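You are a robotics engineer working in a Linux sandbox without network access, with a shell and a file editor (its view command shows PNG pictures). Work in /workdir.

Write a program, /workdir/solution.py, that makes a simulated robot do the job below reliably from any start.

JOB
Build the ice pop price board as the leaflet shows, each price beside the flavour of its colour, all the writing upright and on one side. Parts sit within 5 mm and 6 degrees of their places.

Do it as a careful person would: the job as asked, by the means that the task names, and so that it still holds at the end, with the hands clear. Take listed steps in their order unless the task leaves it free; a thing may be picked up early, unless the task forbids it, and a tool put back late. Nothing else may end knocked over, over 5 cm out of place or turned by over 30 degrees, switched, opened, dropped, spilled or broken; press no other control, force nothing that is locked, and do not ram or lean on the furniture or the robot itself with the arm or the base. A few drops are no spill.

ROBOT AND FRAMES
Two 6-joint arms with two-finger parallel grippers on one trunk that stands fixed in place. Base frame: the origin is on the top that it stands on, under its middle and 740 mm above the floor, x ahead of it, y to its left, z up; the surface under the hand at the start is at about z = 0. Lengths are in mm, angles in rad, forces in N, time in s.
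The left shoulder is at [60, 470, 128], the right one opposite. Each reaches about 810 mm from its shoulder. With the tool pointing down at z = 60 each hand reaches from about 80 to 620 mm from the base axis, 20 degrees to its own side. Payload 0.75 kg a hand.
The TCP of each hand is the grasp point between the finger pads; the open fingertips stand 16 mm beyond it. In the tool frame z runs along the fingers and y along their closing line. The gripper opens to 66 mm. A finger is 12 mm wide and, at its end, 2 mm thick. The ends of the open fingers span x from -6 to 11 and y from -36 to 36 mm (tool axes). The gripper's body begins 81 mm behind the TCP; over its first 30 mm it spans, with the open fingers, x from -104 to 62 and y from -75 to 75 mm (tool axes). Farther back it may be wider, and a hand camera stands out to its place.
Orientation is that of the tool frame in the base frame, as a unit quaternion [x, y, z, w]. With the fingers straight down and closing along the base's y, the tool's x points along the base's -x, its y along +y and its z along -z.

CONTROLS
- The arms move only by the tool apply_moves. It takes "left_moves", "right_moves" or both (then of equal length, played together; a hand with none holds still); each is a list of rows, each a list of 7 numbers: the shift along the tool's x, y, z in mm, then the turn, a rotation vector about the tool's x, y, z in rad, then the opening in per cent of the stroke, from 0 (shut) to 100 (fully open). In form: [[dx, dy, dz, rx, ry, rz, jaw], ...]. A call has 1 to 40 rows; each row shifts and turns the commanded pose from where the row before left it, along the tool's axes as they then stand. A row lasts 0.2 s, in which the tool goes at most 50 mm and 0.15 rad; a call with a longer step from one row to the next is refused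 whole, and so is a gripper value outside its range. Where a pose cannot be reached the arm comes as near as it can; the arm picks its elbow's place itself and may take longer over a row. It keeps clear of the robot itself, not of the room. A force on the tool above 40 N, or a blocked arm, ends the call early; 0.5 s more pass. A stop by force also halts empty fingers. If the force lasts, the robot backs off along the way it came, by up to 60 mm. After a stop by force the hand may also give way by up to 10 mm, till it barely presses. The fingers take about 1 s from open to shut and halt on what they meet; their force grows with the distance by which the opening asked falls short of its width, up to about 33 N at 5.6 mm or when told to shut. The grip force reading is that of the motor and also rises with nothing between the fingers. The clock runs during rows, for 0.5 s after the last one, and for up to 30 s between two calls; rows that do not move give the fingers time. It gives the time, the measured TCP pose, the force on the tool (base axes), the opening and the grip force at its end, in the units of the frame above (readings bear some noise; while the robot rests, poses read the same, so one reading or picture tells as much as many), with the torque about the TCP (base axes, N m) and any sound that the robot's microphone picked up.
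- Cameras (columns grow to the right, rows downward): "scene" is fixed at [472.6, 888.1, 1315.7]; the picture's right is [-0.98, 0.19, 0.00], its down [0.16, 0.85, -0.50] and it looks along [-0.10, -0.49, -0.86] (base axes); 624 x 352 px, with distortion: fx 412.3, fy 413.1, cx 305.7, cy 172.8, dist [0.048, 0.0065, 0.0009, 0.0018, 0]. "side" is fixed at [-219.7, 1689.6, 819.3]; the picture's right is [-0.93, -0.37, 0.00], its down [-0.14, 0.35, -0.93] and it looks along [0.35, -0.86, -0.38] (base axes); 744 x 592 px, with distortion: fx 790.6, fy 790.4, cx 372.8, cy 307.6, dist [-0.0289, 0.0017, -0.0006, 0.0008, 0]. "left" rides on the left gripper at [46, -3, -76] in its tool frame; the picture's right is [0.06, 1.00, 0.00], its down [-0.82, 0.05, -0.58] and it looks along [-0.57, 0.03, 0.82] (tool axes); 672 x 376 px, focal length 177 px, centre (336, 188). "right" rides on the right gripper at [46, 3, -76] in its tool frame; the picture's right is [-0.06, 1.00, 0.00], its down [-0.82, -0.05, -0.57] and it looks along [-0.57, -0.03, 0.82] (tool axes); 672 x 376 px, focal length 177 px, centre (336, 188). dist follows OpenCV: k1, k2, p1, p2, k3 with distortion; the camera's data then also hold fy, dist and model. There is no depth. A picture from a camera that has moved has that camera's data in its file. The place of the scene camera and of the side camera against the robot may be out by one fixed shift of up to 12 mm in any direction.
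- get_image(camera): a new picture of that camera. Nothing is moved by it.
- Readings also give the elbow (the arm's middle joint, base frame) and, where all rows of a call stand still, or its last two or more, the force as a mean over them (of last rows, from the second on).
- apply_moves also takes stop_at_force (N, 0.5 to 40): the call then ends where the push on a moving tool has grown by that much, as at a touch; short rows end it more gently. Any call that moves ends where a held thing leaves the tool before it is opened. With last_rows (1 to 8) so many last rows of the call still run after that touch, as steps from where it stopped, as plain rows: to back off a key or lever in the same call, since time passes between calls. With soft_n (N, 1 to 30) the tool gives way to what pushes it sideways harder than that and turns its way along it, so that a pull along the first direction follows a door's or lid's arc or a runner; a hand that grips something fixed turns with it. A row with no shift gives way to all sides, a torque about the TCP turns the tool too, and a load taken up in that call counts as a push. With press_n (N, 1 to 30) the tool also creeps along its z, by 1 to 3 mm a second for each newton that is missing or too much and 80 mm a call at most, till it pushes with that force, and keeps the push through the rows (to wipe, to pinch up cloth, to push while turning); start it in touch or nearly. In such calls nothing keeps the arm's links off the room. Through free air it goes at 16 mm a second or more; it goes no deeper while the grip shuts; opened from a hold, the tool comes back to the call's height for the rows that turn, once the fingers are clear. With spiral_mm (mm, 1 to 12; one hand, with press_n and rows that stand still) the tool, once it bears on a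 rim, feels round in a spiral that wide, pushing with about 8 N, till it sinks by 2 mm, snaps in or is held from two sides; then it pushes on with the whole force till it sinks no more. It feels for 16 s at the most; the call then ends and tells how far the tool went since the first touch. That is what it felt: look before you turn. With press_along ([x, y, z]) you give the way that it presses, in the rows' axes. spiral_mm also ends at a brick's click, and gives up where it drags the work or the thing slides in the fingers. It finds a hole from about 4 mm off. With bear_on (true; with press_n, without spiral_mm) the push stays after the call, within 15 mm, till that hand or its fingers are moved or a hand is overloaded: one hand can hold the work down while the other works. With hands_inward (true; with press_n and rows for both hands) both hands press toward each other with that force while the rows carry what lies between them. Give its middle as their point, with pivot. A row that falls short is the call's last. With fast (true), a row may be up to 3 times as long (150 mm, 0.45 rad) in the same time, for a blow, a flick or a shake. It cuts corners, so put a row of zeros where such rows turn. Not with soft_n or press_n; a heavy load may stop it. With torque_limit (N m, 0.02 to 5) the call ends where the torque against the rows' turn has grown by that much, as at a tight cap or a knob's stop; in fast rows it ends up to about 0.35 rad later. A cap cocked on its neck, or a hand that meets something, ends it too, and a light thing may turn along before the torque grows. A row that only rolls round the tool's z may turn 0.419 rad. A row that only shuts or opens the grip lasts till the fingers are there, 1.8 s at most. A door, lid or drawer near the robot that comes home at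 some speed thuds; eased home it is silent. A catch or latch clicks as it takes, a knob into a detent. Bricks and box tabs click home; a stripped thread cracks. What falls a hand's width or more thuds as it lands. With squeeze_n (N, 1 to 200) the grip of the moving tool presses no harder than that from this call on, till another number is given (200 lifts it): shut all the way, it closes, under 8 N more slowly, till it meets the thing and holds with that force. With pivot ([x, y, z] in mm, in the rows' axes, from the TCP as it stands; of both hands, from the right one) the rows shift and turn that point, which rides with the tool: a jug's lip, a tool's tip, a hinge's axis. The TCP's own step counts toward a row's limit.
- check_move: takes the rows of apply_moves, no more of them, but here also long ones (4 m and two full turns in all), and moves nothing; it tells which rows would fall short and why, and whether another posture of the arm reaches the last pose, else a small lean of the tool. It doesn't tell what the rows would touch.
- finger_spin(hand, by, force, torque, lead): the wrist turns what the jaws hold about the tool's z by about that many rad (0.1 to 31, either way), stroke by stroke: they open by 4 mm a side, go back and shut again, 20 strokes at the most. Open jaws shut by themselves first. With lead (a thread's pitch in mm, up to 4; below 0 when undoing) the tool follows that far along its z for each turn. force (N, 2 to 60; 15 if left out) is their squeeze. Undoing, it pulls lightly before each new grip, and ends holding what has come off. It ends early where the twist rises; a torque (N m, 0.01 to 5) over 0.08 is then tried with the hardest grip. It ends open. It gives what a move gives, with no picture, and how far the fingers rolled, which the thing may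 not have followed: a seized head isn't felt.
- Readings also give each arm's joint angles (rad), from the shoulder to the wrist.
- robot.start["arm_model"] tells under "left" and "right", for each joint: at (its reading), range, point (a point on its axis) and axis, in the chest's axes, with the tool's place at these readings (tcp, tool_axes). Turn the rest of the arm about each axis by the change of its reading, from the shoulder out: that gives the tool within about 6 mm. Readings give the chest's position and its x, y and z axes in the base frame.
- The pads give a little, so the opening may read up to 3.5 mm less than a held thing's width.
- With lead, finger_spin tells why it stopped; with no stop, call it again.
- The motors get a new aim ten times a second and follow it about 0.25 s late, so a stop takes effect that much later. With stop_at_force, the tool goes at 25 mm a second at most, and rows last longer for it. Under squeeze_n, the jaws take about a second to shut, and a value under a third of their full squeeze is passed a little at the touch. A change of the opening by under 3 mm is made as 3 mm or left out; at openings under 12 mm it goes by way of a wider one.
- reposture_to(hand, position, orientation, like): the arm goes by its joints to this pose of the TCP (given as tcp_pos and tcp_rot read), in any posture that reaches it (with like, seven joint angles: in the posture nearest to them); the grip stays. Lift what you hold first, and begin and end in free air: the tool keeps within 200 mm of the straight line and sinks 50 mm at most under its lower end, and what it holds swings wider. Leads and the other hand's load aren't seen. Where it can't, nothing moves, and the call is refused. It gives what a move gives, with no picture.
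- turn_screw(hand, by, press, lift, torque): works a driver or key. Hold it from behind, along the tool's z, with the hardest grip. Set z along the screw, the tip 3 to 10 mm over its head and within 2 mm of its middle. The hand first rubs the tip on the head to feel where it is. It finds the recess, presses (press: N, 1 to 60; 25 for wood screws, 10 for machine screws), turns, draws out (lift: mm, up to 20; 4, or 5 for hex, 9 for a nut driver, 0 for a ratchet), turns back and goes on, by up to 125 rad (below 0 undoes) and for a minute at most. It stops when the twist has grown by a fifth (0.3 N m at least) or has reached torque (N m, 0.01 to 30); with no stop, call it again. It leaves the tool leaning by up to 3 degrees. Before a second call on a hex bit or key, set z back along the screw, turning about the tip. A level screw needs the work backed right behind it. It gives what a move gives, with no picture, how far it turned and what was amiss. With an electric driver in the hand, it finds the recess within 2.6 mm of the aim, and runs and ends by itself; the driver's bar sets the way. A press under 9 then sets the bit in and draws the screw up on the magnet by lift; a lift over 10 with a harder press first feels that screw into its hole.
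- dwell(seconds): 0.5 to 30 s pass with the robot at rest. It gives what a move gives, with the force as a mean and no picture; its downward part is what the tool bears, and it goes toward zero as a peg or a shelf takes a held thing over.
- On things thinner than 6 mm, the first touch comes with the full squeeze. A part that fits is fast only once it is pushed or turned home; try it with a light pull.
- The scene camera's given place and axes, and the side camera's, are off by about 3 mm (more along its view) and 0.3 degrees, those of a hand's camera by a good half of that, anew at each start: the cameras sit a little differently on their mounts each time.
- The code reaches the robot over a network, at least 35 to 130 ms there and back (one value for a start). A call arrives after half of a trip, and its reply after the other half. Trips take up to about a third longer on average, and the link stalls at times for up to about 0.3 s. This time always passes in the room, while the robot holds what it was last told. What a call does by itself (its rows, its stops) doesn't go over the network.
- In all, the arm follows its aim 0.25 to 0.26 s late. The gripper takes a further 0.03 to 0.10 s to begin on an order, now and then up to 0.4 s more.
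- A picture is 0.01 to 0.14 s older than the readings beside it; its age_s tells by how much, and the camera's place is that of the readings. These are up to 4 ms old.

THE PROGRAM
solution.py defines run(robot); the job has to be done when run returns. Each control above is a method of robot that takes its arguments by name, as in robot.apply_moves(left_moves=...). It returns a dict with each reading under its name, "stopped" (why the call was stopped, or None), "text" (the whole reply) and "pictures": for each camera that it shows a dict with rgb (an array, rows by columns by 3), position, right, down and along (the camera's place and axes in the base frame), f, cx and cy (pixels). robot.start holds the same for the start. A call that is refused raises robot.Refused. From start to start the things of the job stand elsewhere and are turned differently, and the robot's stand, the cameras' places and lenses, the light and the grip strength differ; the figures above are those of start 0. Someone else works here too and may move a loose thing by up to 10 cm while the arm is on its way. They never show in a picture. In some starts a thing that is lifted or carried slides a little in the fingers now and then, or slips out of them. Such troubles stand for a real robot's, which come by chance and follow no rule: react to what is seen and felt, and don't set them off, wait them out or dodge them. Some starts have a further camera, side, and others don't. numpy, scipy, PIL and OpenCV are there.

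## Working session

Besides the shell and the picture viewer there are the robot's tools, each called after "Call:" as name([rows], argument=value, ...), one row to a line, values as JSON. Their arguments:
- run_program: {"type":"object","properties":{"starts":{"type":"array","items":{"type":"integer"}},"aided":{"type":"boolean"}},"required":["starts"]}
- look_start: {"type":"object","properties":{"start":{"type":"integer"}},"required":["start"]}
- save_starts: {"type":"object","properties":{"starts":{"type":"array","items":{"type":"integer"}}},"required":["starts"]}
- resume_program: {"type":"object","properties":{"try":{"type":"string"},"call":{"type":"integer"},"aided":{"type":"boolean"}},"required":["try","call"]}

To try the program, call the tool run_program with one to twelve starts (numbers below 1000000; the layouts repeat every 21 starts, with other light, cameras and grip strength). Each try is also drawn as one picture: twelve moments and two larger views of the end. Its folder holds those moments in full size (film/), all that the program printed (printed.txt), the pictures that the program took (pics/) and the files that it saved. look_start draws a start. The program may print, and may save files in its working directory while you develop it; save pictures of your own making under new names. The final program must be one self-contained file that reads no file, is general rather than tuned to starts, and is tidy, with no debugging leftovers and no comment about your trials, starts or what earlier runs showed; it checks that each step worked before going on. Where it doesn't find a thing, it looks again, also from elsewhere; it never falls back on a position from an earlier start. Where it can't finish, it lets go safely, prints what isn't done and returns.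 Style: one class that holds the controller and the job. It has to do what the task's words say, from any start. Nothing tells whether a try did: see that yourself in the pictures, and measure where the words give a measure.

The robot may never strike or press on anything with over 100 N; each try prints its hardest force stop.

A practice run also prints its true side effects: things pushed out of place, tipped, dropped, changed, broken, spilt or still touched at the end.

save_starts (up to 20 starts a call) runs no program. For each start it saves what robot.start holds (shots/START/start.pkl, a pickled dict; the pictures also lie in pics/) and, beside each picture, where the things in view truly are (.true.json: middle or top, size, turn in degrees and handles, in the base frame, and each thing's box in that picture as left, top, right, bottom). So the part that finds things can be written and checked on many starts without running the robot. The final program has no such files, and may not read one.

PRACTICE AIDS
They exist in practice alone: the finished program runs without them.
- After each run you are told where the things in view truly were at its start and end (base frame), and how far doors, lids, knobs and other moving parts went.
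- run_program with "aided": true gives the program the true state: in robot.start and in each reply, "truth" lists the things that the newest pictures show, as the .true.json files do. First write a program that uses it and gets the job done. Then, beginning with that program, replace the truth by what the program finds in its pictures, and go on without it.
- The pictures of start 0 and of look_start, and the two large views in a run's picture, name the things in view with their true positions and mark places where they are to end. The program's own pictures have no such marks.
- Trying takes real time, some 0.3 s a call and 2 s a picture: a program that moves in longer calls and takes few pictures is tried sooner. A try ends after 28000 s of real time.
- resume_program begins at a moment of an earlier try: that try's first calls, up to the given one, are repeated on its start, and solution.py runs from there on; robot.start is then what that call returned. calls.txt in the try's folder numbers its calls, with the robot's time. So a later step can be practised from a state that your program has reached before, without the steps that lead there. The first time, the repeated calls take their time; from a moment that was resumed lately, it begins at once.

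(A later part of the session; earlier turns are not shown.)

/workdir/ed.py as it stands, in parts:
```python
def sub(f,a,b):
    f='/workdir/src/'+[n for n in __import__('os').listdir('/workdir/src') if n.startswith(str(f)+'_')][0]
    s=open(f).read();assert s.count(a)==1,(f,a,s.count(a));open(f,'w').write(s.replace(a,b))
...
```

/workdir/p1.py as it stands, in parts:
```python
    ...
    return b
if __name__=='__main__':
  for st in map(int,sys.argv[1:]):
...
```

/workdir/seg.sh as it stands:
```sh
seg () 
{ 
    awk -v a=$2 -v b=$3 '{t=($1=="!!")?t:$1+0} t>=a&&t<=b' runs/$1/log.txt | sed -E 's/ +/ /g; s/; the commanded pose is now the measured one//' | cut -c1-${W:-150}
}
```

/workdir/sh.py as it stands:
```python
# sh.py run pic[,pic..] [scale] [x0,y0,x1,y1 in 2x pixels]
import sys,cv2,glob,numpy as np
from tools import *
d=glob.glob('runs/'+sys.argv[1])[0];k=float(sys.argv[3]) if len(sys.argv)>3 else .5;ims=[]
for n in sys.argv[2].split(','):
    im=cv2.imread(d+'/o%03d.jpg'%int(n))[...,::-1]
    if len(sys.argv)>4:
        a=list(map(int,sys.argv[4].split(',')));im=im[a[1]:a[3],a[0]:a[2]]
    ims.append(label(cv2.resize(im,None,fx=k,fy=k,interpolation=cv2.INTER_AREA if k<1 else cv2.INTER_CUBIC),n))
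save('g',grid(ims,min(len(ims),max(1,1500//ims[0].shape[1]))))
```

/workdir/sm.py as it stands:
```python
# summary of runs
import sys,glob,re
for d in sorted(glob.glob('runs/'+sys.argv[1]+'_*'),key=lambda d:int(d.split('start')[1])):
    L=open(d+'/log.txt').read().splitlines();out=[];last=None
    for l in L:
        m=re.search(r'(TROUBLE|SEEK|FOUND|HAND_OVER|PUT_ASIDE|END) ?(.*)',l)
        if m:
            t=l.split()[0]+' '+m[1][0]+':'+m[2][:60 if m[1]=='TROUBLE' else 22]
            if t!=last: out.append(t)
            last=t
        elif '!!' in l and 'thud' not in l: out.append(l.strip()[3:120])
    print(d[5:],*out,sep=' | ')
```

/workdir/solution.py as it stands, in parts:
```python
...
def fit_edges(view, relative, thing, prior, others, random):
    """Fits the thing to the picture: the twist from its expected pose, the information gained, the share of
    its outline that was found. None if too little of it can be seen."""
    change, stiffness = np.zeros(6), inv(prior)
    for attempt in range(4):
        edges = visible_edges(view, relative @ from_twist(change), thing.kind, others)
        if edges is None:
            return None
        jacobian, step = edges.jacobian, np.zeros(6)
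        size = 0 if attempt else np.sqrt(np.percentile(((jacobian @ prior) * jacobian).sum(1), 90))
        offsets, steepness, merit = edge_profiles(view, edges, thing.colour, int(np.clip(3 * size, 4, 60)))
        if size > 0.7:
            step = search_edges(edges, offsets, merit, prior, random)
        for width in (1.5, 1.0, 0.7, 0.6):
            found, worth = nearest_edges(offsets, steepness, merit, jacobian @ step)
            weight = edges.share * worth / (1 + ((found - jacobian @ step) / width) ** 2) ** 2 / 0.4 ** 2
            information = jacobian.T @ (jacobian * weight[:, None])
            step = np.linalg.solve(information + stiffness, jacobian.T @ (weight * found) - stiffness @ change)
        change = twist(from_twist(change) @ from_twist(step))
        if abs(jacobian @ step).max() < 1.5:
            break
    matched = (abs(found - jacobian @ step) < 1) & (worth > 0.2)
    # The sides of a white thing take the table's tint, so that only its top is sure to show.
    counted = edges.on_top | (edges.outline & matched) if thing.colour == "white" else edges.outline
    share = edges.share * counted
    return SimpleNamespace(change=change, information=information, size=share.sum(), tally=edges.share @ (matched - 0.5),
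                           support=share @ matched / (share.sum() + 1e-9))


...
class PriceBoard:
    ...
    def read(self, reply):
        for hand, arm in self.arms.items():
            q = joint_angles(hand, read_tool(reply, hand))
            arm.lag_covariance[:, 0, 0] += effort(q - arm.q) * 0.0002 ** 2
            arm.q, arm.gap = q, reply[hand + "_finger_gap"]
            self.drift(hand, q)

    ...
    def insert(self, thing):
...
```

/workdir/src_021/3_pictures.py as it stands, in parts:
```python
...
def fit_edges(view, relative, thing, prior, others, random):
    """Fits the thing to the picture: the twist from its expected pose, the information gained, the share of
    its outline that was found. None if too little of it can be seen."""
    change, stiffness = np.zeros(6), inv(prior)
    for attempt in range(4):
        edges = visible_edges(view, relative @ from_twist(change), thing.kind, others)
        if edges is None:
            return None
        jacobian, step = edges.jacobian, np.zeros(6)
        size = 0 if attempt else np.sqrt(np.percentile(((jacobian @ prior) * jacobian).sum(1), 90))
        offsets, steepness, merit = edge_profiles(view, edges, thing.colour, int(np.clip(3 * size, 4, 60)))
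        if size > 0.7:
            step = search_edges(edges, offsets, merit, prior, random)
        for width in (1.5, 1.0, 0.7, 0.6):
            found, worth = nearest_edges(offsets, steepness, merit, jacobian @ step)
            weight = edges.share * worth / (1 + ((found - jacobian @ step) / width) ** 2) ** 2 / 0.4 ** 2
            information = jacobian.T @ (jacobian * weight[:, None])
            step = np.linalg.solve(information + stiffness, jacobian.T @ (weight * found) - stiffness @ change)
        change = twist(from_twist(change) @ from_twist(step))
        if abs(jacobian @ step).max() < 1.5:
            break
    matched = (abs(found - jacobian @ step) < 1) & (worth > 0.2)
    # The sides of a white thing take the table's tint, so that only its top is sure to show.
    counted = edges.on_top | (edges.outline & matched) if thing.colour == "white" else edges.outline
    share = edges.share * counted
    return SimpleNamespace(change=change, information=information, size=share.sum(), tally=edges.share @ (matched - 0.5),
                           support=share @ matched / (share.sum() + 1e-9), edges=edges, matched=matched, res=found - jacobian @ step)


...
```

```bash
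cd /workdir && . ./seg.sh; W=170; seg 024_start57 0 2000 | grep -v ' mv '
```

```text
 0 c0 INSTALL brown tile
 0 c0 SEAT brown tile 108.7 282.1 -43.2 | -133.1 -110.7 -11.8
 0 c0 plan 1.5 right None cpu 0
 0 c0 INSERT brown tile
 641 c4 pic 1 left ok 7 bad bt:0.50/7/0 HELD 0.50/7 d 1.3 -0.0 -0.2 | -0.0 -1.1 -0.0
 641 c5 pic 2 right ok 5 bad p3:0.50/10/1 bt:0.43/84/11 HELD 0.43/84 d 1.1 -1.1 -4.4 | -0.3 -2.6 1.0
 641 c6 pic 3 left ok 7 bad bt:0.50/7/2 HELD 0.50/7 d 3.1 -0.0 -2.3 | -0.1 -8.2 -0.0
 641 c7 pic 4 right ok 6 bad p3:0.44/10/1 HELD 0.65/82 d 3.6 0.3 -18.2 | 0.5 -2.6 0.1
 641 c7 grip -2.0 0.2 -19.6 | 0.5 2.5 0.0 gap 16.8 to goal 8.9 -0.3 0.0 | 0.4 -12.7 0.3 h 157.5
 641 c7 TROUBLE the brown tile has slid to the fingertips
 641 c7 WITHDRAW
 643 c8 SEAT brown tile 108.9 282.3 -25.0 | -134.2 -111.6 -8.3
 643 c8 plan 7.1 right f cpu 1
 643 c8 SET_DOWN brown tile 
 648 c10 pic 5 right ok 4 bad HELD 0.66/80 d -0.2 0.0 0.1 | 0.5 2.1 0.3
 648 c10 grip -0.5 0.4 -20.2 | 1.0 0.4 0.2 gap 16.8 to goal -367.9 95.7 0.0 | 1.1 1.3 -49.7 h -9.9
 652 c13 LET_GO brown tile 
 655 c15 LOCATE brown tile
 660 c17 pic 6 right ok 2 bad
 660 c17 faces brown tile {1: (0.89, 0.011), -1: (1.11, 0.272)} True None
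 660 c17 plan 2.1 right None cpu 7
 660 c17 PICK right brown tile 0.0 0.0 29.0 | 179.3 0.0 15.7 lean 0 open 34
 678 c21 pic 7 right ok 3 bad
 685 c26 INSERT brown tile
 698 c30 pic 8 left ok 7 bad HELD 0.92/26 d 0.3 -0.4 2.0 | -0.0 0.2 0.0
 698 c31 pic 9 right ok 8 bad HELD 0.90/54 d 0.0 0.3 -0.3 | 0.2 0.1 0.1
 698 c31 grip 0.7 0.1 1.2 | -0.2 0.3 0.1 gap 16.8 to goal 0.7 -1.4 0.0 | 0.2 -8.7 -0.3 h 173.3
 700 c33 pic 10 left ok 7 bad HELD 1.00/22 d -0.1 -0.0 0.4 | -0.0 -0.2 0.0
 700 c34 pic 11 right ok 8 bad HELD 0.80/61 d 0.1 -0.2 -0.2 | -0.3 0.1 0.2
 700 c34 grip 0.8 0.0 1.4 | 0.1 0.3 0.2 gap 16.8 to goal 0.6 -1.8 0.0 | -0.3 -10.1 0.2 h 156.2
 709 c41 pic 12 left ok 7 bad HELD 0.96/23 d -0.5 -0.3 0.3 | -0.1 0.6 -0.0
 709 c42 pic 13 right ok 9 bad HELD 0.82/51 d 0.4 0.2 -0.8 | 0.1 -0.5 0.0
 709 c42 grip 0.8 0.1 1.1 | 0.0 0.5 0.2 gap 16.8 to goal -2.3 -0.8 0.0 | -0.2 0.3 -0.2 h 115.8
 709 c42 DIP brown tile 2.0
 711 c43 LET_GO brown tile 
 718 c47 pic 14 left ok 8 bad
 718 c47 SEAT brown tile -1.5 -0.3 -0.3 | 0.6 -0.2 0.1
```

```bash
cd /workdir && ls runs | tail -5 && cat > /tmp/e.py <<'E'
import sys;sys.path.insert(0,'/workdir')
from ed import *
sub(3,", edges=edges, matched=matched, res=found - jacobian @ step)",")")
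E
python /tmp/e.py && cat > mk.py <<'E'
import glob,sys
def source(dev=True):
    src=''.join(open(f).read() for f in sorted(glob.glob('/workdir/src/[0-9]_*.py')))
    if dev:
        a="support=share @ matched / (share.sum() + 1e-9)";assert src.count(a)==1
        src=src.replace(a,a+", edges=edges, matched=matched")
    return src
if __name__=='__main__':
    dev='final' not in sys.argv
    src=source(dev)+(open('/workdir/src/dev.py').read() if dev else '')
    for f in sys.argv[1:]:
        if f.endswith('.py'): src+=open(f).read()
    compile(src,'s','exec');open('/workdir/solution.py','w').write(src);print(len(src.splitlines()),'lines')
E
sed -i "s|src=''.join(open(f).read() for f in sorted(glob.glob('/workdir/src/\[0-9\]_\*.py')))+''.join(extra)|import mk;src=mk.source()+''.join(extra)|" devlib.py && sed -n 4,6p devlib.py && python mk.py final && python - <<'E'
import ast,re,collections
s=open('solution.py').read();t=ast.parse(s)
names=collections.Counter(re.findall(r'\w+',s))
for n in ast.walk(t):
    if isinstance(n,ast.FunctionDef) and names[n.name]<2: print('unused def',n.name)
    if isinstance(n,(ast.Import,ast.ImportFrom)):
        for a in n.names:
            if names[a.asname or a.name]<2: print('unused import',a.name)
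    if isinstance(n,ast.Name) and isinstance(n.ctx,ast.Store) and names[n.id]<2: print('unused name',n.id,n.lineno)
for f in ast.walk(t):
    if isinstance(f,ast.FunctionDef):
        loads={n.id for n in ast.walk(f) if isinstance(n,ast.Name) and isinstance(n.ctx,ast.Load)}
        for a in f.args.args:
            if a.arg not in loads and a.arg!='self': print('unused arg',f.name,a.arg)
        for n in ast.walk(f):
            if isinstance(n,ast.Name) and isinstance(n.ctx,ast.Store) and n.id not in loads and n.id!='_': print('unused local',f.name,n.id)
L=s.splitlines();print(collections.Counter(len(l)//5*5 for l in L if len(l)>115))
E
which black ruff flake8 pyflakes pycodestyle
```

```text
021_start57
021_start59
022_start57
023_start57
024_start57
def build(*extra):
    import mk;src=mk.source()+''.join(extra)
    open('/tmp/built.py','w').write(src);m=types.ModuleType('S');exec(compile(src,'/tmp/built.py','exec'),m.__dict__);return m
1968 lines
unused def run
unused def __init__
Counter({115: 38, 120: 29, 125: 18, 130: 10, 135: 6, 140: 1})which: no black in (/usr/local/sbin:/usr/local/bin:/usr/sbin:/usr/bin:/sbin:/bin)
which: no ruff in (/usr/local/sbin:/usr/local/bin:/usr/sbin:/usr/bin:/sbin:/bin)
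which: no flake8 in (/usr/local/sbin:/usr/local/bin:/usr/sbin:/usr/bin:/sbin:/bin)
which: no pyflakes in (/usr/local/sbin:/usr/local/bin:/usr/sbin:/usr/bin:/sbin:/bin)
which: no pycodestyle in (/usr/local/sbin:/usr/local/bin:/usr/sbin:/usr/bin:/sbin:/bin)
```

```bash
cd /workdir && python mk.py
```

```text
2058 lines
```

Call:
run_program(starts=[58,61,63,64,65,66,67,68])

```text
start 58: the program ran to its end; ended at 1072 s after 579 calls; force stops 0; side effects: none; picture: runs/025_start58/film.png
truly, at the start (base frame, mm): price board foot middle [303.0, -130.0, 20.0], turned -90.0 degrees; grooved post middle [465.0, -79.0, 110.0], turned -71.0 degrees; grooved post middle [488.0, -145.0, 110.0], turned -71.0 degrees; grooved post middle [511.0, -212.0, 110.0], turned -71.0 degrees; coconut slat middle [340.0, 195.0, 16.0], turned -97.0 degrees; white price tile middle [166.0, -608.0, 16.0], turned -128.0 degrees; strawberry slat middle [509.0, 138.0, 16.0], turned 113.0 degrees; pink price tile middle [110.0, -154.0, 16.0], turned -86.0 degrees; mango slat middle [142.0, 145.0, 16.0], turned -67.0 degrees; yellow price tile middle [674.0, -276.0, 16.0], turned -22.0 degrees; chocolate slat middle [420.0, 74.0, 16.0], turned -87.0 degrees; brown price tile middle [268.0, -416.0, 16.0], turned -118.0 degrees; lime slat middle [264.0, 208.0, 16.0], turned -100.0 degrees; green price tile middle [330.0, -513.0, 16.0], turned 82.0 degrees; headboard middle [404.0, -589.0, 39.0], turned 91.0 degrees; post block middle [488.0, -145.0, 19.0], turned -71.0 degrees
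truly, at the end (base frame, mm): price board foot middle [303.0, -130.0, 20.0], turned -90.0 degrees; grooved post middle [303.0, 1.0, 113.0], turned -90.0 degrees; grooved post middle [303.0, -261.0, 113.0], turned -90.0 degrees; grooved post middle [303.0, -175.0, 113.0], turned -90.0 degrees; coconut slat middle [302.0, -88.0, 184.0], turned -90.0 degrees; white price tile middle [304.0, -218.0, 184.0], turned -90.0 degrees; strawberry slat middle [304.0, -87.0, 152.0], turned -90.0 degrees; pink price tile middle [304.0, -219.0, 152.0], turned -90.0 degrees; mango slat middle [303.0, -88.0, 120.0], turned -90.0 degrees; yellow price tile middle [303.0, -218.0, 120.0], turned -90.0 degrees; chocolate slat middle [303.0, -87.0, 88.0], turned -90.0 degrees; brown price tile middle [304.0, -218.0, 88.0], turned -90.0 degrees; lime slat middle [303.0, -87.0, 56.0], turned -90.0 degrees; green price tile middle [303.0, -218.0, 56.0], turned -90.0 degrees; headboard middle [304.0, -130.0, 241.0], turned -90.0 degrees
something near the brown slat doesn't show where it was
The price board is built.

start 61: the program ran to its end; ended at 1087 s after 571 calls; force stops 0; side effects: none; picture: runs/025_start61/film.png
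truly, at the start (base frame, mm): price board foot middle [268.0, -63.0, 20.0], turned 56.0 degrees; grooved post middle [475.0, 77.0, 110.0], turned -90.0 degrees; grooved post middle [475.0, 7.0, 110.0], turned -90.0 degrees; grooved post middle [474.0, -63.0, 110.0], turned -90.0 degrees; coconut slat middle [338.0, 249.0, 16.0], turned -97.0 degrees; white price tile middle [219.0, -291.0, 16.0], turned -81.0 degrees; strawberry slat middle [496.0, 348.0, 16.0], turned -95.0 degrees; pink price tile middle [39.0, -308.0, 16.0], turned -161.0 degrees; mango slat middle [155.0, 252.0, 16.0], turned 131.0 degrees; yellow price tile middle [288.0, -334.0, 16.0], turned 103.0 degrees; chocolate slat middle [413.0, 282.0, 16.0], turned 98.0 degrees; brown price tile middle [450.0, -299.0, 16.0], turned -120.0 degrees; lime slat middle [252.0, 257.0, 16.0], turned -95.0 degrees; green price tile middle [442.0, -420.0, 16.0], turned -148.0 degrees; headboard middle [557.0, -68.0, 39.0], turned 85.0 degrees; post block middle [475.0, 7.0, 19.0], turned -90.0 degrees
truly, at the end (base frame, mm): price board foot middle [268.0, -63.0, 20.0], turned 56.0 degrees; grooved post middle [293.0, -26.0, 113.0], turned -124.0 degrees; grooved post middle [341.0, 46.0, 113.0], turned -124.0 degrees; grooved post middle [195.0, -172.0, 113.0], turned -124.0 degrees; coconut slat middle [243.0, -98.0, 184.0], turned 56.0 degrees; white price tile middle [317.0, 10.0, 184.0], turned 56.0 degrees; strawberry slat middle [243.0, -99.0, 152.0], turned 56.0 degrees; pink price tile middle [317.0, 11.0, 152.0], turned 56.0 degrees; mango slat middle [244.0, -99.0, 120.0], turned 56.0 degrees; yellow price tile middle [317.0, 10.0, 120.0], turned 56.0 degrees; chocolate slat middle [244.0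, -99.0, 88.0], turned 56.0 degrees; brown price tile middle [316.0, 10.0, 88.0], turned 56.0 degrees; lime slat middle [243.0, -99.0, 56.0], turned 56.0 degrees; green price tile middle [318.0, 11.0, 56.0], turned 56.0 degrees; headboard middle [268.0, -63.0, 241.0], turned 57.0 degrees
The price board is built.

start 63: the program ran to its end; ended at 1056 s after 532 calls; force stops 0; side effects: none; picture: runs/025_start63/film.png
truly, at the start (base frame, mm): price board foot middle [321.0, 64.0, 20.0], turned -90.0 degrees; grooved post middle [486.0, 122.0, 110.0], turned -82.0 degrees; grooved post middle [496.0, 53.0, 110.0], turned -82.0 degrees; grooved post middle [506.0, -16.0, 110.0], turned -82.0 degrees; coconut slat middle [336.0, 335.0, 16.0], turned -84.0 degrees; white price tile middle [238.0, -347.0, 16.0], turned -115.0 degrees; strawberry slat middle [480.0, 329.0, 16.0], turned 74.0 degrees; pink price tile middle [74.0, -193.0, 16.0], turned 162.0 degrees; mango slat middle [46.0, 194.0, 16.0], turned 102.0 degrees; yellow price tile middle [395.0, -281.0, 16.0], turned 60.0 degrees; chocolate slat middle [407.0, 383.0, 16.0], turned 86.0 degrees; brown price tile middle [529.0, -168.0, 16.0], turned -41.0 degrees; lime slat middle [173.0, 257.0, 16.0], turned -137.0 degrees; green price tile middle [154.0, -251.0, 16.0], turned 20.0 degrees; headboard middle [328.0, -143.0, 39.0], turned 180.0 degrees; post block middle [496.0, 53.0, 19.0], turned -82.0 degrees
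truly, at the end (base frame, mm): price board foot middle [321.0, 64.0, 20.0], turned -90.0 degrees; grooved post middle [321.0, 19.0, 113.0], turned -90.0 degrees; grooved post middle [322.0, 196.0, 113.0], turned -90.0 degrees; grooved post middle [321.0, -67.0, 113.0], turned -90.0 degrees; coconut slat middle [322.0, 106.0, 184.0], turned -90.0 degrees; white price tile middle [321.0, -24.0, 184.0], turned -90.0 degrees; strawberry slat middle [321.0, 107.0, 152.0], turned -90.0 degrees; pink price tile middle [321.0, -24.0, 152.0], turned -90.0 degrees; mango slat middle [321.0, 107.0, 120.0], turned -90.0 degrees; yellow price tile middle [321.0, -25.0, 120.0], turned -91.0 degrees; chocolate slat middle [321.0, 108.0, 88.0], turned -90.0 degrees; brown price tile middle [321.0, -25.0, 88.0], turned -90.0 degrees; lime slat middle [322.0, 107.0, 56.0], turned -90.0 degrees; green price tile middle [321.0, -24.0, 56.0], turned -91.0 degrees; headboard middle [322.0, 64.0, 241.0], turned -90.0 degrees
the pink slat has slipped out of the left hand
the white slat has slipped out of the left hand
The price board is built.

start 64: the program ran to its end; ended at 902 s after 486 calls; force stops 0; side effects: none; picture: runs/025_start64/film.png
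truly, at the start (base frame, mm): price board foot middle [300.0, 42.0, 20.0], turned -90.0 degrees; grooved post middle [526.0, 102.0, 110.0], turned -115.0 degrees; grooved post middle [496.0, 39.0, 110.0], turned -115.0 degrees; grooved post middle [466.0, -24.0, 110.0], turned -115.0 degrees; coconut slat middle [306.0, 372.0, 16.0], turned -81.0 degrees; white price tile middle [306.0, -348.0, 16.0], turned 99.0 degrees; strawberry slat middle [477.0, 292.0, 16.0], turned -92.0 degrees; pink price tile middle [95.0, -204.0, 16.0], turned 101.0 degrees; mango slat middle [230.0, 392.0, 16.0], turned 89.0 degrees; yellow price tile middle [572.0, -329.0, 16.0], turned 109.0 degrees; chocolate slat middle [397.0, 322.0, 16.0], turned 95.0 degrees; brown price tile middle [172.0, -150.0, 16.0], turned 85.0 degrees; lime slat middle [63.0, 135.0, 16.0], turned 77.0 degrees; green price tile middle [363.0, -234.0, 16.0], turned -153.0 degrees; headboard middle [454.0, -275.0, 39.0], turned -87.0 degrees; post block middle [496.0, 39.0, 19.0], turned -115.0 degrees
truly, at the end (base frame, mm): price board foot middle [300.0, 42.0, 20.0], turned -90.0 degrees; grooved post middle [300.0, -3.0, 113.0], turned -90.0 degrees; grooved post middle [300.0, 173.0, 113.0], turned -90.0 degrees; grooved post middle [299.0, -89.0, 113.0], turned -90.0 degrees; coconut slat middle [300.0, 84.0, 184.0], turned -90.0 degrees; white price tile middle [300.0, -46.0, 184.0], turned -90.0 degrees; strawberry slat middle [300.0, 86.0, 152.0], turned -90.0 degrees; pink price tile middle [299.0, -46.0, 152.0], turned -90.0 degrees; mango slat middle [300.0, 86.0, 120.0], turned -90.0 degrees; yellow price tile middle [299.0, -46.0, 120.0], turned -90.0 degrees; chocolate slat middle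 [299.0, 85.0, 88.0], turned -90.0 degrees; brown price tile middle [299.0, -47.0, 88.0], turned -90.0 degrees; lime slat middle [300.0, 85.0, 56.0], turned -90.0 degrees; green price tile middle [299.0, -47.0, 56.0], turned -90.0 degrees; headboard middle [300.0, 41.0, 241.0], turned -90.0 degrees
The price board is built.

start 65: the program ran to its end; ended at 837 s after 477 calls; force stops 0; side effects: none; picture: runs/025_start65/film.png
truly, at the start (base frame, mm): price board foot middle [328.0, 35.0, 20.0], turned -82.0 degrees; grooved post middle [551.0, 51.0, 110.0], turned -119.0 degrees; grooved post middle [517.0, -10.0, 110.0], turned -119.0 degrees; grooved post middle [484.0, -71.0, 110.0], turned -119.0 degrees; coconut slat middle [340.0, 442.0, 16.0], turned -87.0 degrees; white price tile middle [424.0, -238.0, 16.0], turned -118.0 degrees; strawberry slat middle [526.0, 290.0, 16.0], turned -97.0 degrees; pink price tile middle [158.0, -113.0, 16.0], turned 122.0 degrees; mango slat middle [87.0, 165.0, 16.0], turned 87.0 degrees; yellow price tile middle [524.0, -264.0, 16.0], turned -28.0 degrees; chocolate slat middle [447.0, 333.0, 16.0], turned -82.0 degrees; brown price tile middle [57.0, -241.0, 16.0], turned 97.0 degrees; lime slat middle [217.0, 306.0, 16.0], turned -116.0 degrees; green price tile middle [305.0, -215.0, 16.0], turned -162.0 degrees; headboard middle [338.0, -422.0, 39.0], turned -11.0 degrees; post block middle [517.0, -10.0, 19.0], turned -119.0 degrees
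truly, at the end (base frame, mm): price board foot middle [328.0, 35.0, 20.0], turned -82.0 degrees; grooved post middle [309.0, 164.0, 113.0], turned -81.0 degrees; grooved post middle [347.0, -95.0, 113.0], turned -82.0 degrees; grooved post middle [334.0, -10.0, 113.0], turned -81.0 degrees; coconut slat middle [321.0, 78.0, 184.0], turned -81.0 degrees; white price tile middle [341.0, -53.0, 184.0], turned -81.0 degrees; strawberry slat middle [321.0, 77.0, 152.0], turned -81.0 degrees; pink price tile middle [341.0, -54.0, 152.0], turned -81.0 degrees; mango slat middle [321.0, 77.0, 120.0], turned -81.0 degrees; yellow price tile middle [341.0, -54.0, 120.0], turned -81.0 degrees; chocolate slat middle [321.0, 76.0, 88.0], turned -82.0 degrees; brown price tile middle [341.0, -53.0, 88.0], turned -82.0 degrees; lime slat middle [322.0, 76.0, 56.0], turned -82.0 degrees; green price tile middle [341.0, -53.0, 56.0], turned -82.0 degrees; headboard middle [328.0, 35.0, 241.0], turned -81.0 degrees
The price board is built.

start 66: the program ran to its end; ended at 311 s after 182 calls; force stops 0; side effects: none; picture: runs/025_start66/film.png
truly, at the start (base frame, mm): price board foot middle [337.0, -34.0, 20.0], turned 82.0 degrees; grooved post middle [489.0, -36.0, 110.0], turned -91.0 degrees; grooved post middle [488.0, -106.0, 110.0], turned -91.0 degrees; grooved post middle [486.0, -176.0, 110.0], turned -91.0 degrees; coconut slat middle [327.0, 267.0, 16.0], turned -69.0 degrees; white price tile middle [101.0, -248.0, 16.0], turned 5.0 degrees; strawberry slat middle [483.0, 141.0, 16.0], turned -95.0 degrees; pink price tile middle [190.0, -52.0, 16.0], turned 61.0 degrees; mango slat middle [161.0, 62.0, 16.0], turned 39.0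 degrees; yellow price tile middle [67.0, -82.0, 16.0], turned -30.0 degrees; chocolate slat middle [410.0, 277.0, 16.0], turned -95.0 degrees; brown price tile middle [236.0, -338.0, 16.0], turned -116.0 degrees; lime slat middle [145.0, 261.0, 16.0], turned -135.0 degrees; green price tile middle [423.0, -276.0, 16.0], turned 63.0 degrees; headboard middle [632.0, -315.0, 39.0], turned 156.0 degrees; post block middle [488.0, -106.0, 19.0], turned -91.0 degrees
truly, at the end (base frame, mm): price board foot middle [337.0, -34.0, 20.0], turned 82.0 degrees; grooved post middle [489.0, -36.0, 110.0], turned -91.0 degrees; grooved post middle [474.0, -429.0, 103.0], turned 93.0 degrees; grooved post middle [319.0, -164.0, 113.0], turned -97.0 degrees; coconut slat middle [327.0, 267.0, 16.0], turned -69.0 degrees; white price tile middle [101.0, -248.0, 16.0], turned 5.0 degrees; strawberry slat middle [483.0, 141.0, 16.0], turned -95.0 degrees; pink price tile middle [190.0, -52.0, 16.0], turned 61.0 degrees; mango slat middle [161.0, 62.0, 16.0], turned 39.0 degrees; yellow price tile middle [67.0, -82.0, 16.0], turned -30.0 degrees; chocolate slat middle [410.0, 277.0, 16.0], turned -95.0 degrees; brown price tile middle [236.0, -338.0, 16.0], turned -116.0 degrees; lime slat middle [145.0, 261.0, 16.0], turned -135.0 degrees; green price tile middle [423.0, -276.0, 16.0], turned 63.0 degrees; headboard middle [632.0, -315.0, 39.0], turned 156.0 degrees
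the post 2 doesn't go in
no grasp takes the post 2 to its place
no grasp takes the post 2 to its place
no grasp takes the post 2 to its place
no grasp takes the post 2 to its place
no grasp takes the post 2 to its place
no grasp takes the post 2 to its place
no grasp takes the post 2 to its place
the post 2 can't be put in its place
Not in place: post 2, post 3, green slat, green tile, brown slat, brown tile, yellow slat, yellow tile, pink slat, pink tile, white slat, white tile, headboard

start 67: the program ran to its end; ended at 964 s after 543 calls; force stops 0; side effects: none; picture: runs/025_start67/film.png
truly, at the start (base frame, mm): price board foot middle [297.0, 47.0, 20.0], turned -105.0 degrees; grooved post middle [488.0, 96.0, 110.0], turned -90.0 degrees; grooved post middle [488.0, 26.0, 110.0], turned -90.0 degrees; grooved post middle [488.0, -44.0, 110.0], turned -90.0 degrees; coconut slat middle [342.0, 348.0, 16.0], turned -80.0 degrees; white price tile middle [264.0, -242.0, 16.0], turned -13.0 degrees; strawberry slat middle [549.0, 256.0, 16.0], turned 98.0 degrees; pink price tile middle [72.0, -154.0, 16.0], turned -94.0 degrees; mango slat middle [142.0, 269.0, 16.0], turned -3.0 degrees; yellow price tile middle [597.0, -83.0, 16.0], turned 86.0 degrees; chocolate slat middle [442.0, 382.0, 16.0], turned -87.0 degrees; brown price tile middle [184.0, -361.0, 16.0], turned 87.0 degrees; lime slat middle [262.0, 376.0, 16.0], turned -89.0 degrees; green price tile middle [145.0, 123.0, 16.0], turned -102.0 degrees; headboard middle [554.0, -305.0, 39.0], turned 60.0 degrees; post block middle [488.0, 26.0, 19.0], turned -90.0 degrees
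truly, at the end (base frame, mm): price board foot middle [297.0, 47.0, 20.0], turned -105.0 degrees; grooved post middle [286.0, 4.0, 113.0], turned -104.0 degrees; grooved post middle [329.0, 174.0, 113.0], turned -105.0 degrees; grooved post middle [264.0, -80.0, 113.0], turned -105.0 degrees; coconut slat middle [307.0, 90.0, 184.0], turned -105.0 degrees; white price tile middle [275.0, -38.0, 184.0], turned -105.0 degrees; strawberry slat middle [307.0, 90.0, 152.0], turned -104.0 degrees; pink price tile middle [275.0, -37.0, 152.0], turned -104.0 degrees; mango slat middle [308.0, 89.0, 120.0], turned -104.0 degrees; yellow price tile middle [275.0, -38.0, 120.0], turned -105.0 degrees; chocolate slat middle [308.0, 89.0, 88.0], turned -104.0 degrees; brown price tile middle [275.0, -37.0, 88.0], turned -105.0 degrees; lime slat middle [308.0, 88.0, 56.0], turned -104.0 degrees; green price tile middle [275.0, -38.0, 56.0], turned -105.0 degrees; headboard middle [297.0, 47.0, 241.0], turned -104.0 degrees
the yellow tile doesn't show where it was
The price board is built.

start 68: the program ran to its end; ended at 915 s after 500 calls; force stops 0; side effects: none; picture: runs/025_start68/film.png
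truly, at the start (base frame, mm): price board foot middle [334.0, -68.0, 20.0], turned -85.0 degrees; grooved post middle [462.0, -70.0, 110.0], turned -90.0 degrees; grooved post middle [463.0, -140.0, 110.0], turned -90.0 degrees; grooved post middle [463.0, -210.0, 110.0], turned -90.0 degrees; coconut slat middle [294.0, 226.0, 16.0], turned -123.0 degrees; white price tile middle [397.0, -431.0, 16.0], turned -93.0 degrees; strawberry slat middle [484.0, 192.0, 16.0], turned -73.0 degrees; pink price tile middle [202.0, -518.0, 16.0], turned 89.0 degrees; mango slat middle [173.0, 291.0, 16.0], turned 89.0 degrees; yellow price tile middle [204.0, -115.0, 16.0], turned 127.0 degrees; chocolate slat middle [395.0, 208.0, 16.0], turned -99.0 degrees; brown price tile middle [113.0, -189.0, 16.0], turned -60.0 degrees; lime slat middle [193.0, 69.0, 16.0], turned -74.0 degrees; green price tile middle [402.0, -305.0, 16.0], turned -55.0 degrees; headboard middle [561.0, -178.0, 39.0], turned -102.0 degrees; post block middle [463.0, -140.0, 19.0], turned -90.0 degrees
truly, at the end (base frame, mm): price board foot middle [334.0, -68.0, 20.0], turned -85.0 degrees; grooved post middle [323.0, 63.0, 113.0], turned -85.0 degrees; grooved post middle [345.0, -199.0, 113.0], turned 94.0 degrees; grooved post middle [338.0, -113.0, 113.0], turned 95.0 degrees; coconut slat middle [330.0, -25.0, 184.0], turned -85.0 degrees; white price tile middle [342.0, -156.0, 184.0], turned -85.0 degrees; strawberry slat middle [331.0, -26.0, 152.0], turned -85.0 degrees; pink price tile middle [341.0, -156.0, 152.0], turned -85.0 degrees; mango slat middle [331.0, -26.0, 120.0], turned -85.0 degrees; yellow price tile middle [341.0, -156.0, 120.0], turned -85.0 degrees; chocolate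 slat middle [331.0, -25.0, 88.0], turned -85.0 degrees; brown price tile middle [341.0, -156.0, 88.0], turned -85.0 degrees; lime slat middle [331.0, -24.0, 56.0], turned -85.0 degrees; green price tile middle [342.0, -156.0, 56.0], turned -85.0 degrees; headboard middle [334.0, -69.0, 241.0], turned -85.0 degrees
the right hand doesn't reach the pink tile in this way
the right hand doesn't reach the pink tile in this way
The price board is built.
```

```bash
cd /workdir && python sm.py 025 | cut -c1-330; . ./seg.sh; W=170; grep -n 'INSTALL' runs/025_start66/log.txt; seg 025_start66 215 300
```

```text
025_start58 | 122 S:brown tile | 138 F:brown tile 276.1 -418. | 196 S:white slat | 222 F:white slat 392.4 136.3 | 540 T:something near the brown slat doesn't show where it was | 1072 E:cpu 134 pics 196
025_start61 | 1087 E:cpu 129 pics 178
025_start63 | 135 S:brown tile | 149 F:brown tile 530.2 -172. | 672 T:the pink slat has slipped out of the left hand | 674 S:pink slat | 718 F:pink slat 466.5 286.6  | call 414 stopped in row 6 (left hand): the held thing left the tool; the commanded pose is now the measured one None | 849 T:the white slat has slipped out of the
025_start64 | 902 E:cpu 91 pics 160
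025_start65 | 836 E:cpu 85 pics 154
025_start66 | 280 T:the post 2 doesn't go in | 280 T:the post 2 can't be put in its place | 280 P:post 2 | 311 E:cpu 46 pics 71
025_start67 | 608 T:the yellow tile doesn't show where it was | 615 S:yellow tile | 649 F:yellow tile 567.6 -153 | 964 E:cpu 100 pics 180
025_start68 | call 363 right hand out of reach, row 3 (row 3: the arm would meet the robot's body; short by 11.0 mm and 0.0 rad) | 672 T:the right hand doesn't reach the pink tile in this way | call 370 right hand out of reach, row 3 (row 3: the arm would meet the robot's body; short by 12.0 mm and 0.0 rad) | 689 T:the right han
88:  180 c90 INSTALL post 1
118:  216 c115 INSTALL post 2
 216 c115 pic 50 left ok 7 bad
 216 c115 SEAT post 1 0.1 0.1 1.2 | 0.3 -0.2 0.5
 216 c115 INSTALL post 2
 216 c115 SEAT post 2 -96.0 -159.4 -4.3 | 0.0 -0.0 6.3
 216 c115 plan 1.1 right None cpu 0
 216 c115 PICK right post 2 0.0 0.0 138.0 | 173.9 -0.0 46.6 lean 0 open 40
 221 c117 mv r 9 z 233 miss -0.3 -0.1 -0.8 | 0.2 F -4 -3 -2
 221 c118 pic 51 right ok 7 bad
 222 c119 mv r 2 z 200 miss 1.2 -0.2 -7.7 | 1.0 F 6 3 2
 224 c120 mv r 1 z 205 miss 0.5 -0.0 -2.4 | 0.3 F 6 3 2
 224 c121 mv r 1 z 206 miss -0.2 1.0 -1.9 | 0.2 F -4 -2 -2
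 225 c122 mv r 1 z 208 miss 0.2 1.1 0.5 | 0.2 F -3 -2 -2
 227 c123 mv r 3 z 176 miss 0.8 0.2 2.6 | 0.5 F 1 0 1
 228 c124 mv r 1 z 176 miss -0.0 -0.3 2.2 | 0.3 F 3 0 1
 231 c126 mv r 8 z 280 miss -1.8 0.2 4.2 | 0.5 F -6 -4 -4
 231 c126 INSERT post 2
 246 c130 pic 52 left ok 6 bad HELD 0.90/38 d 1.1 -0.5 3.9 | -0.2 0.0 -0.0
 246 c131 pic 53 right ok 6 bad HELD 0.79/71 d -0.3 -0.9 -0.9 | -0.5 -0.4 -0.4
 246 c131 grip -0.2 0.1 0.2 | 0.7 -0.3 -0.0 gap 23.0 to goal -0.8 -1.8 -0.0 | -1.1 -0.2 -0.7 h 63.1
 248 c132 mv r 2 z 218 miss 1.6 1.8 1.4 | 0.5 F 0 1 1
 248 c133 pic 54 left ok 6 bad HELD 0.96/45 d 0.0 -0.1 0.1 | -0.0 -0.1 0.0
 248 c134 pic 55 right ok 8 bad HELD 0.87/71 d 0.1 -0.1 -0.6 | -0.1 0.0 0.2
 248 c134 grip 0.0 0.1 -0.1 | 0.7 -0.3 0.2 gap 23.0 to goal 1.9 0.4 0.0 | -0.2 -0.4 0.5 h 39.7
 249 c135 mv r 1 z 213 miss 0.4 0.5 0.0 | 0.2 F -0 -0 2
 251 c136 mv r 6 z 208 miss 6.9 -1.3 29.4 | 4.0 F 2 3 17
 251 c137 pic 56 left ok 6 bad HELD 0.95/40 d -11.2 -0.3 0.6 | -0.1 5.2 0.1
 251 c138 pic 57 right ok 7 bad p2:0.60/72/14 HELD 0.60/72 d 0.0 -0.0 0.7 | 0.2 0.2 -0.1
 251 c138 grip -1.2 0.1 -0.4 | 0.7 4.9 0.3 gap 23.0 to goal 4.9 -3.2 0.0 | -0.9 1.2 -0.5 h 29.6
 251 c138 DIP post 2 30.1
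 253 c139 mv r 3 z 244 miss -0.3 0.3 0.7 | 0.3 F -1 -1 -2
 255 c140 mv r 3 z 212 miss 0.6 -1.0 -4.5 | 0.5 F 3 5 1
 255 c141 pic 58 left ok 6 bad HELD 0.97/44 d 1.1 0.7 0.2 | 0.1 -0.3 -0.1
 255 c142 pic 59 right ok 8 bad HELD 0.76/70 d -0.0 0.0 -0.3 | 0.3 -0.0 0.1
 255 c142 grip -1.4 -0.1 -0.4 | 0.5 4.6 0.1 gap 23.0 to goal 0.3 -0.1 0.0 | 0.3 0.2 0.2 h 34.5
 256 c143 mv r 1 z 211 miss 0.0 -1.4 -1.9 | 0.4 F 3 4 0
 257 c144 mv r 1 z 212 miss -0.2 -0.4 -1.0 | 0.1 F 2 4 -0
 258 c145 mv r 1 z 213 miss -0.4 0.8 0.6 | 0.2 F 1 -1 -2
 259 c146 mv r 1 z 214 miss 0.3 1.3 1.0 | 0.3 F -2 -1 -1
 260 c147 mv r 1 z 215 miss -0.5 -0.1 2.2 | 0.2 F -2 -2 -2
 262 c148 mv r 6 z 206 miss 6.7 0.9 28.0 | 4.2 F 0 2 16
 262 c149 pic 60 left ok 6 bad HELD 0.61/41 d -11.6 -0.4 1.3 | -0.1 4.9 0.1
 262 c150 pic 61 right ok 7 bad HELD 0.78/34 d 0.1 0.1 0.8 | 0.4 0.4 -0.0
 262 c150 grip -3.0 -0.3 0.9 | 0.3 9.8 0.1 gap 23.0 to goal 4.4 0.2 0.0 | -0.3 1.1 -0.4 h 29.8
 262 c150 DIP post 2 30.1
 264 c151 mv r 3 z 240 miss 0.3 0.6 -1.5 | 0.4 F 0 -0 -4
 265 c152 mv r 2 z 213 miss 0.4 0.3 -1.5 | 0.3 F 3 4 0
 265 c153 pic 62 left ok 6 bad HELD 0.92/45 d -0.9 0.7 0.2 | 0.2 0.6 -0.1
 265 c154 pic 63 right ok 7 bad HELD 0.77/45 d -0.1 0.1 0.1 | 0.2 -0.0 -0.1
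 265 c154 grip -3.4 -0.3 1.2 | 0.2 10.4 -0.1 gap 23.0 to goal -0.7 1.1 -0.0 | 0.3 0.7 -0.3 h 37.6
 266 c155 mv r 1 z 211 miss -0.3 0.2 0.1 | 0.4 F 3 4 -0
 268 c156 mv r 6 z 204 miss 5.7 -1.0 28.4 | 4.0 F 1 1 14
 268 c157 pic 64 left ok 6 bad HELD 0.80/43 d -12.5 -0.3 0.3 | -0.1 5.6 -0.0
 268 c158 pic 65 right ok 5 bad p2:0.55/69/12 HELD 0.55/69 d -0.0 1.1 0.4 | 0.6 0.2 0.0
 268 c158 grip -3.9 -0.3 0.6 | 0.2 16.0 -0.1 gap 23.0 to goal 2.1 -1.9 0.0 | -0.5 1.7 -0.8 h 28.5
 268 c158 DIP post 2 29.0
 270 c159 mv r 3 z 240 miss 0.1 0.5 -0.1 | 0.4 F -0 -1 -3
 271 c160 mv r 2 z 215 miss -0.3 -1.4 0.4 | 0.3 F 3 4 1
 271 c161 pic 66 left ok 6 bad HELD 0.93/46 d 0.2 1.2 1.6 | 0.4 -0.0 -0.0
 271 c162 pic 67 right ok 6 bad HELD 0.78/69 d -0.1 1.2 0.1 | 0.6 0.1 0.1
 271 c162 grip -5.3 -0.3 2.1 | -0.5 16.0 -0.5 gap 23.0 to goal -0.0 1.3 -0.0 | 1.1 -0.0 -0.1 h 41.4
 273 c163 mv r 1 z 210 miss -0.6 -1.2 1.1 | 0.7 F 1 -0 0
 274 c164 mv r 1 z 210 miss -0.3 1.2 1.4 | 0.2 F -4 -3 -2
 275 c165 mv r 1 z 210 miss 0.3 0.7 1.0 | 0.3 F 1 3 6
 276 c166 mv r 1 z 210 miss -0.9 -0.3 0.9 | 0.1 F -3 -3 -2
 277 c167 mv r 1 z 210 miss 0.3 -0.6 1.3 | 0.4 F 0 -0 0
 278 c168 mv r 6 z 222 miss 6.5 0.2 48.1 | 5.3 F 1 3 38
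 278 c169 pic 68 left ok 5 bad p1:0.48/17/1 HELD 0.79/52 d -0.0 -0.0 0.3 | 0.0 0.0 0.0
 278 c170 pic 69 right ok 4 bad HELD 0.86/68 d 0.3 0.6 -0.3 | 0.2 0.0 -0.0
 278 c170 grip -5.3 -0.3 1.8 | -0.6 16.1 -0.6 gap 23.0 to goal 17.8 -3.3 0.0 | -1.6 -4.9 -0.1 h 49.3
 278 c170 DIP post 2 50.7
 280 c171 mv r 3 z 256 miss 0.1 0.0 -2.5 | 0.5 F -0 1 -3
 280 c171 TROUBLE the post 2 doesn't go in
 280 c171 WITHDRAW
 280 c171 SEAT post 2 -69.1 427.8 55.1 | 108.1 -94.1 46.5
 280 c171 plan inf None None cpu 0
 280 c171 WITHDRAW
 280 c171 SEAT post 2 -69.1 427.8 55.1 | 108.1 -94.1 46.5
 280 c171 plan inf None None cpu 0
 280 c171 WITHDRAW
 280 c171 SEAT post 2 -69.1 427.8 55.1 | 108.1 -94.1 46.5
 280 c171 plan inf None None cpu 0
 280 c171 WITHDRAW
 280 c171 SEAT post 2 -69.1 427.8 55.1 | 108.1 -94.1 46.5
 280 c171 plan inf None None cpu 0
 280 c171 WITHDRAW
 280 c171 SEAT post 2 -69.1 427.8 55.1 | 108.1 -94.1 46.5
 280 c171 plan inf None None cpu 0
 280 c171 WITHDRAW
 280 c171 SEAT post 2 -69.1 427.8 55.1 | 108.1 -94.1 46.5
 280 c171 plan inf None None cpu 0
 280 c171 WITHDRAW
 280 c171 SEAT post 2 -69.1 427.8 55.1 | 108.1 -94.1 46.5
 280 c171 plan inf None None cpu 0
 280 c171 TROUBLE the post 2 can't be put in its place
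 280 c171 WITHDRAW
 280 c171 PUT_ASIDE post 2
 280 c171 SET_DOWN post 2 
 293 c174 pic 70 right ok 3 bad HELD 0.98/69 d -0.3 1.1 -0.7 | 0.5 0.2 0.3
 293 c174 grip -5.1 -0.3 1.2 | -1.1 16.3 -0.7 gap 23.0 to goal -415.7 -191.3 0.0 | 1.8 -1.1 -168.9 h 49.4
 295 c175 mv r 4 z 172 miss 0.5 0.0 -0.2 | 0.5 F 0 -0 1
 296 c176 mv r 1 z 164 miss -1.1 -0.3 1.1 | 0.3 F 0 0 4
 296 c176 LET_GO post 2 
 299 c178 mv r 5 z 223 miss 0.2 -0.9 -1.6 | 0.3 F -0 -1 -2
 299 c178 LOCATE post 2
```

```bash
cd /workdir && python sh.py 025_start66 54,56,58,60,64,68 0.55
```

```text
(no output)
```

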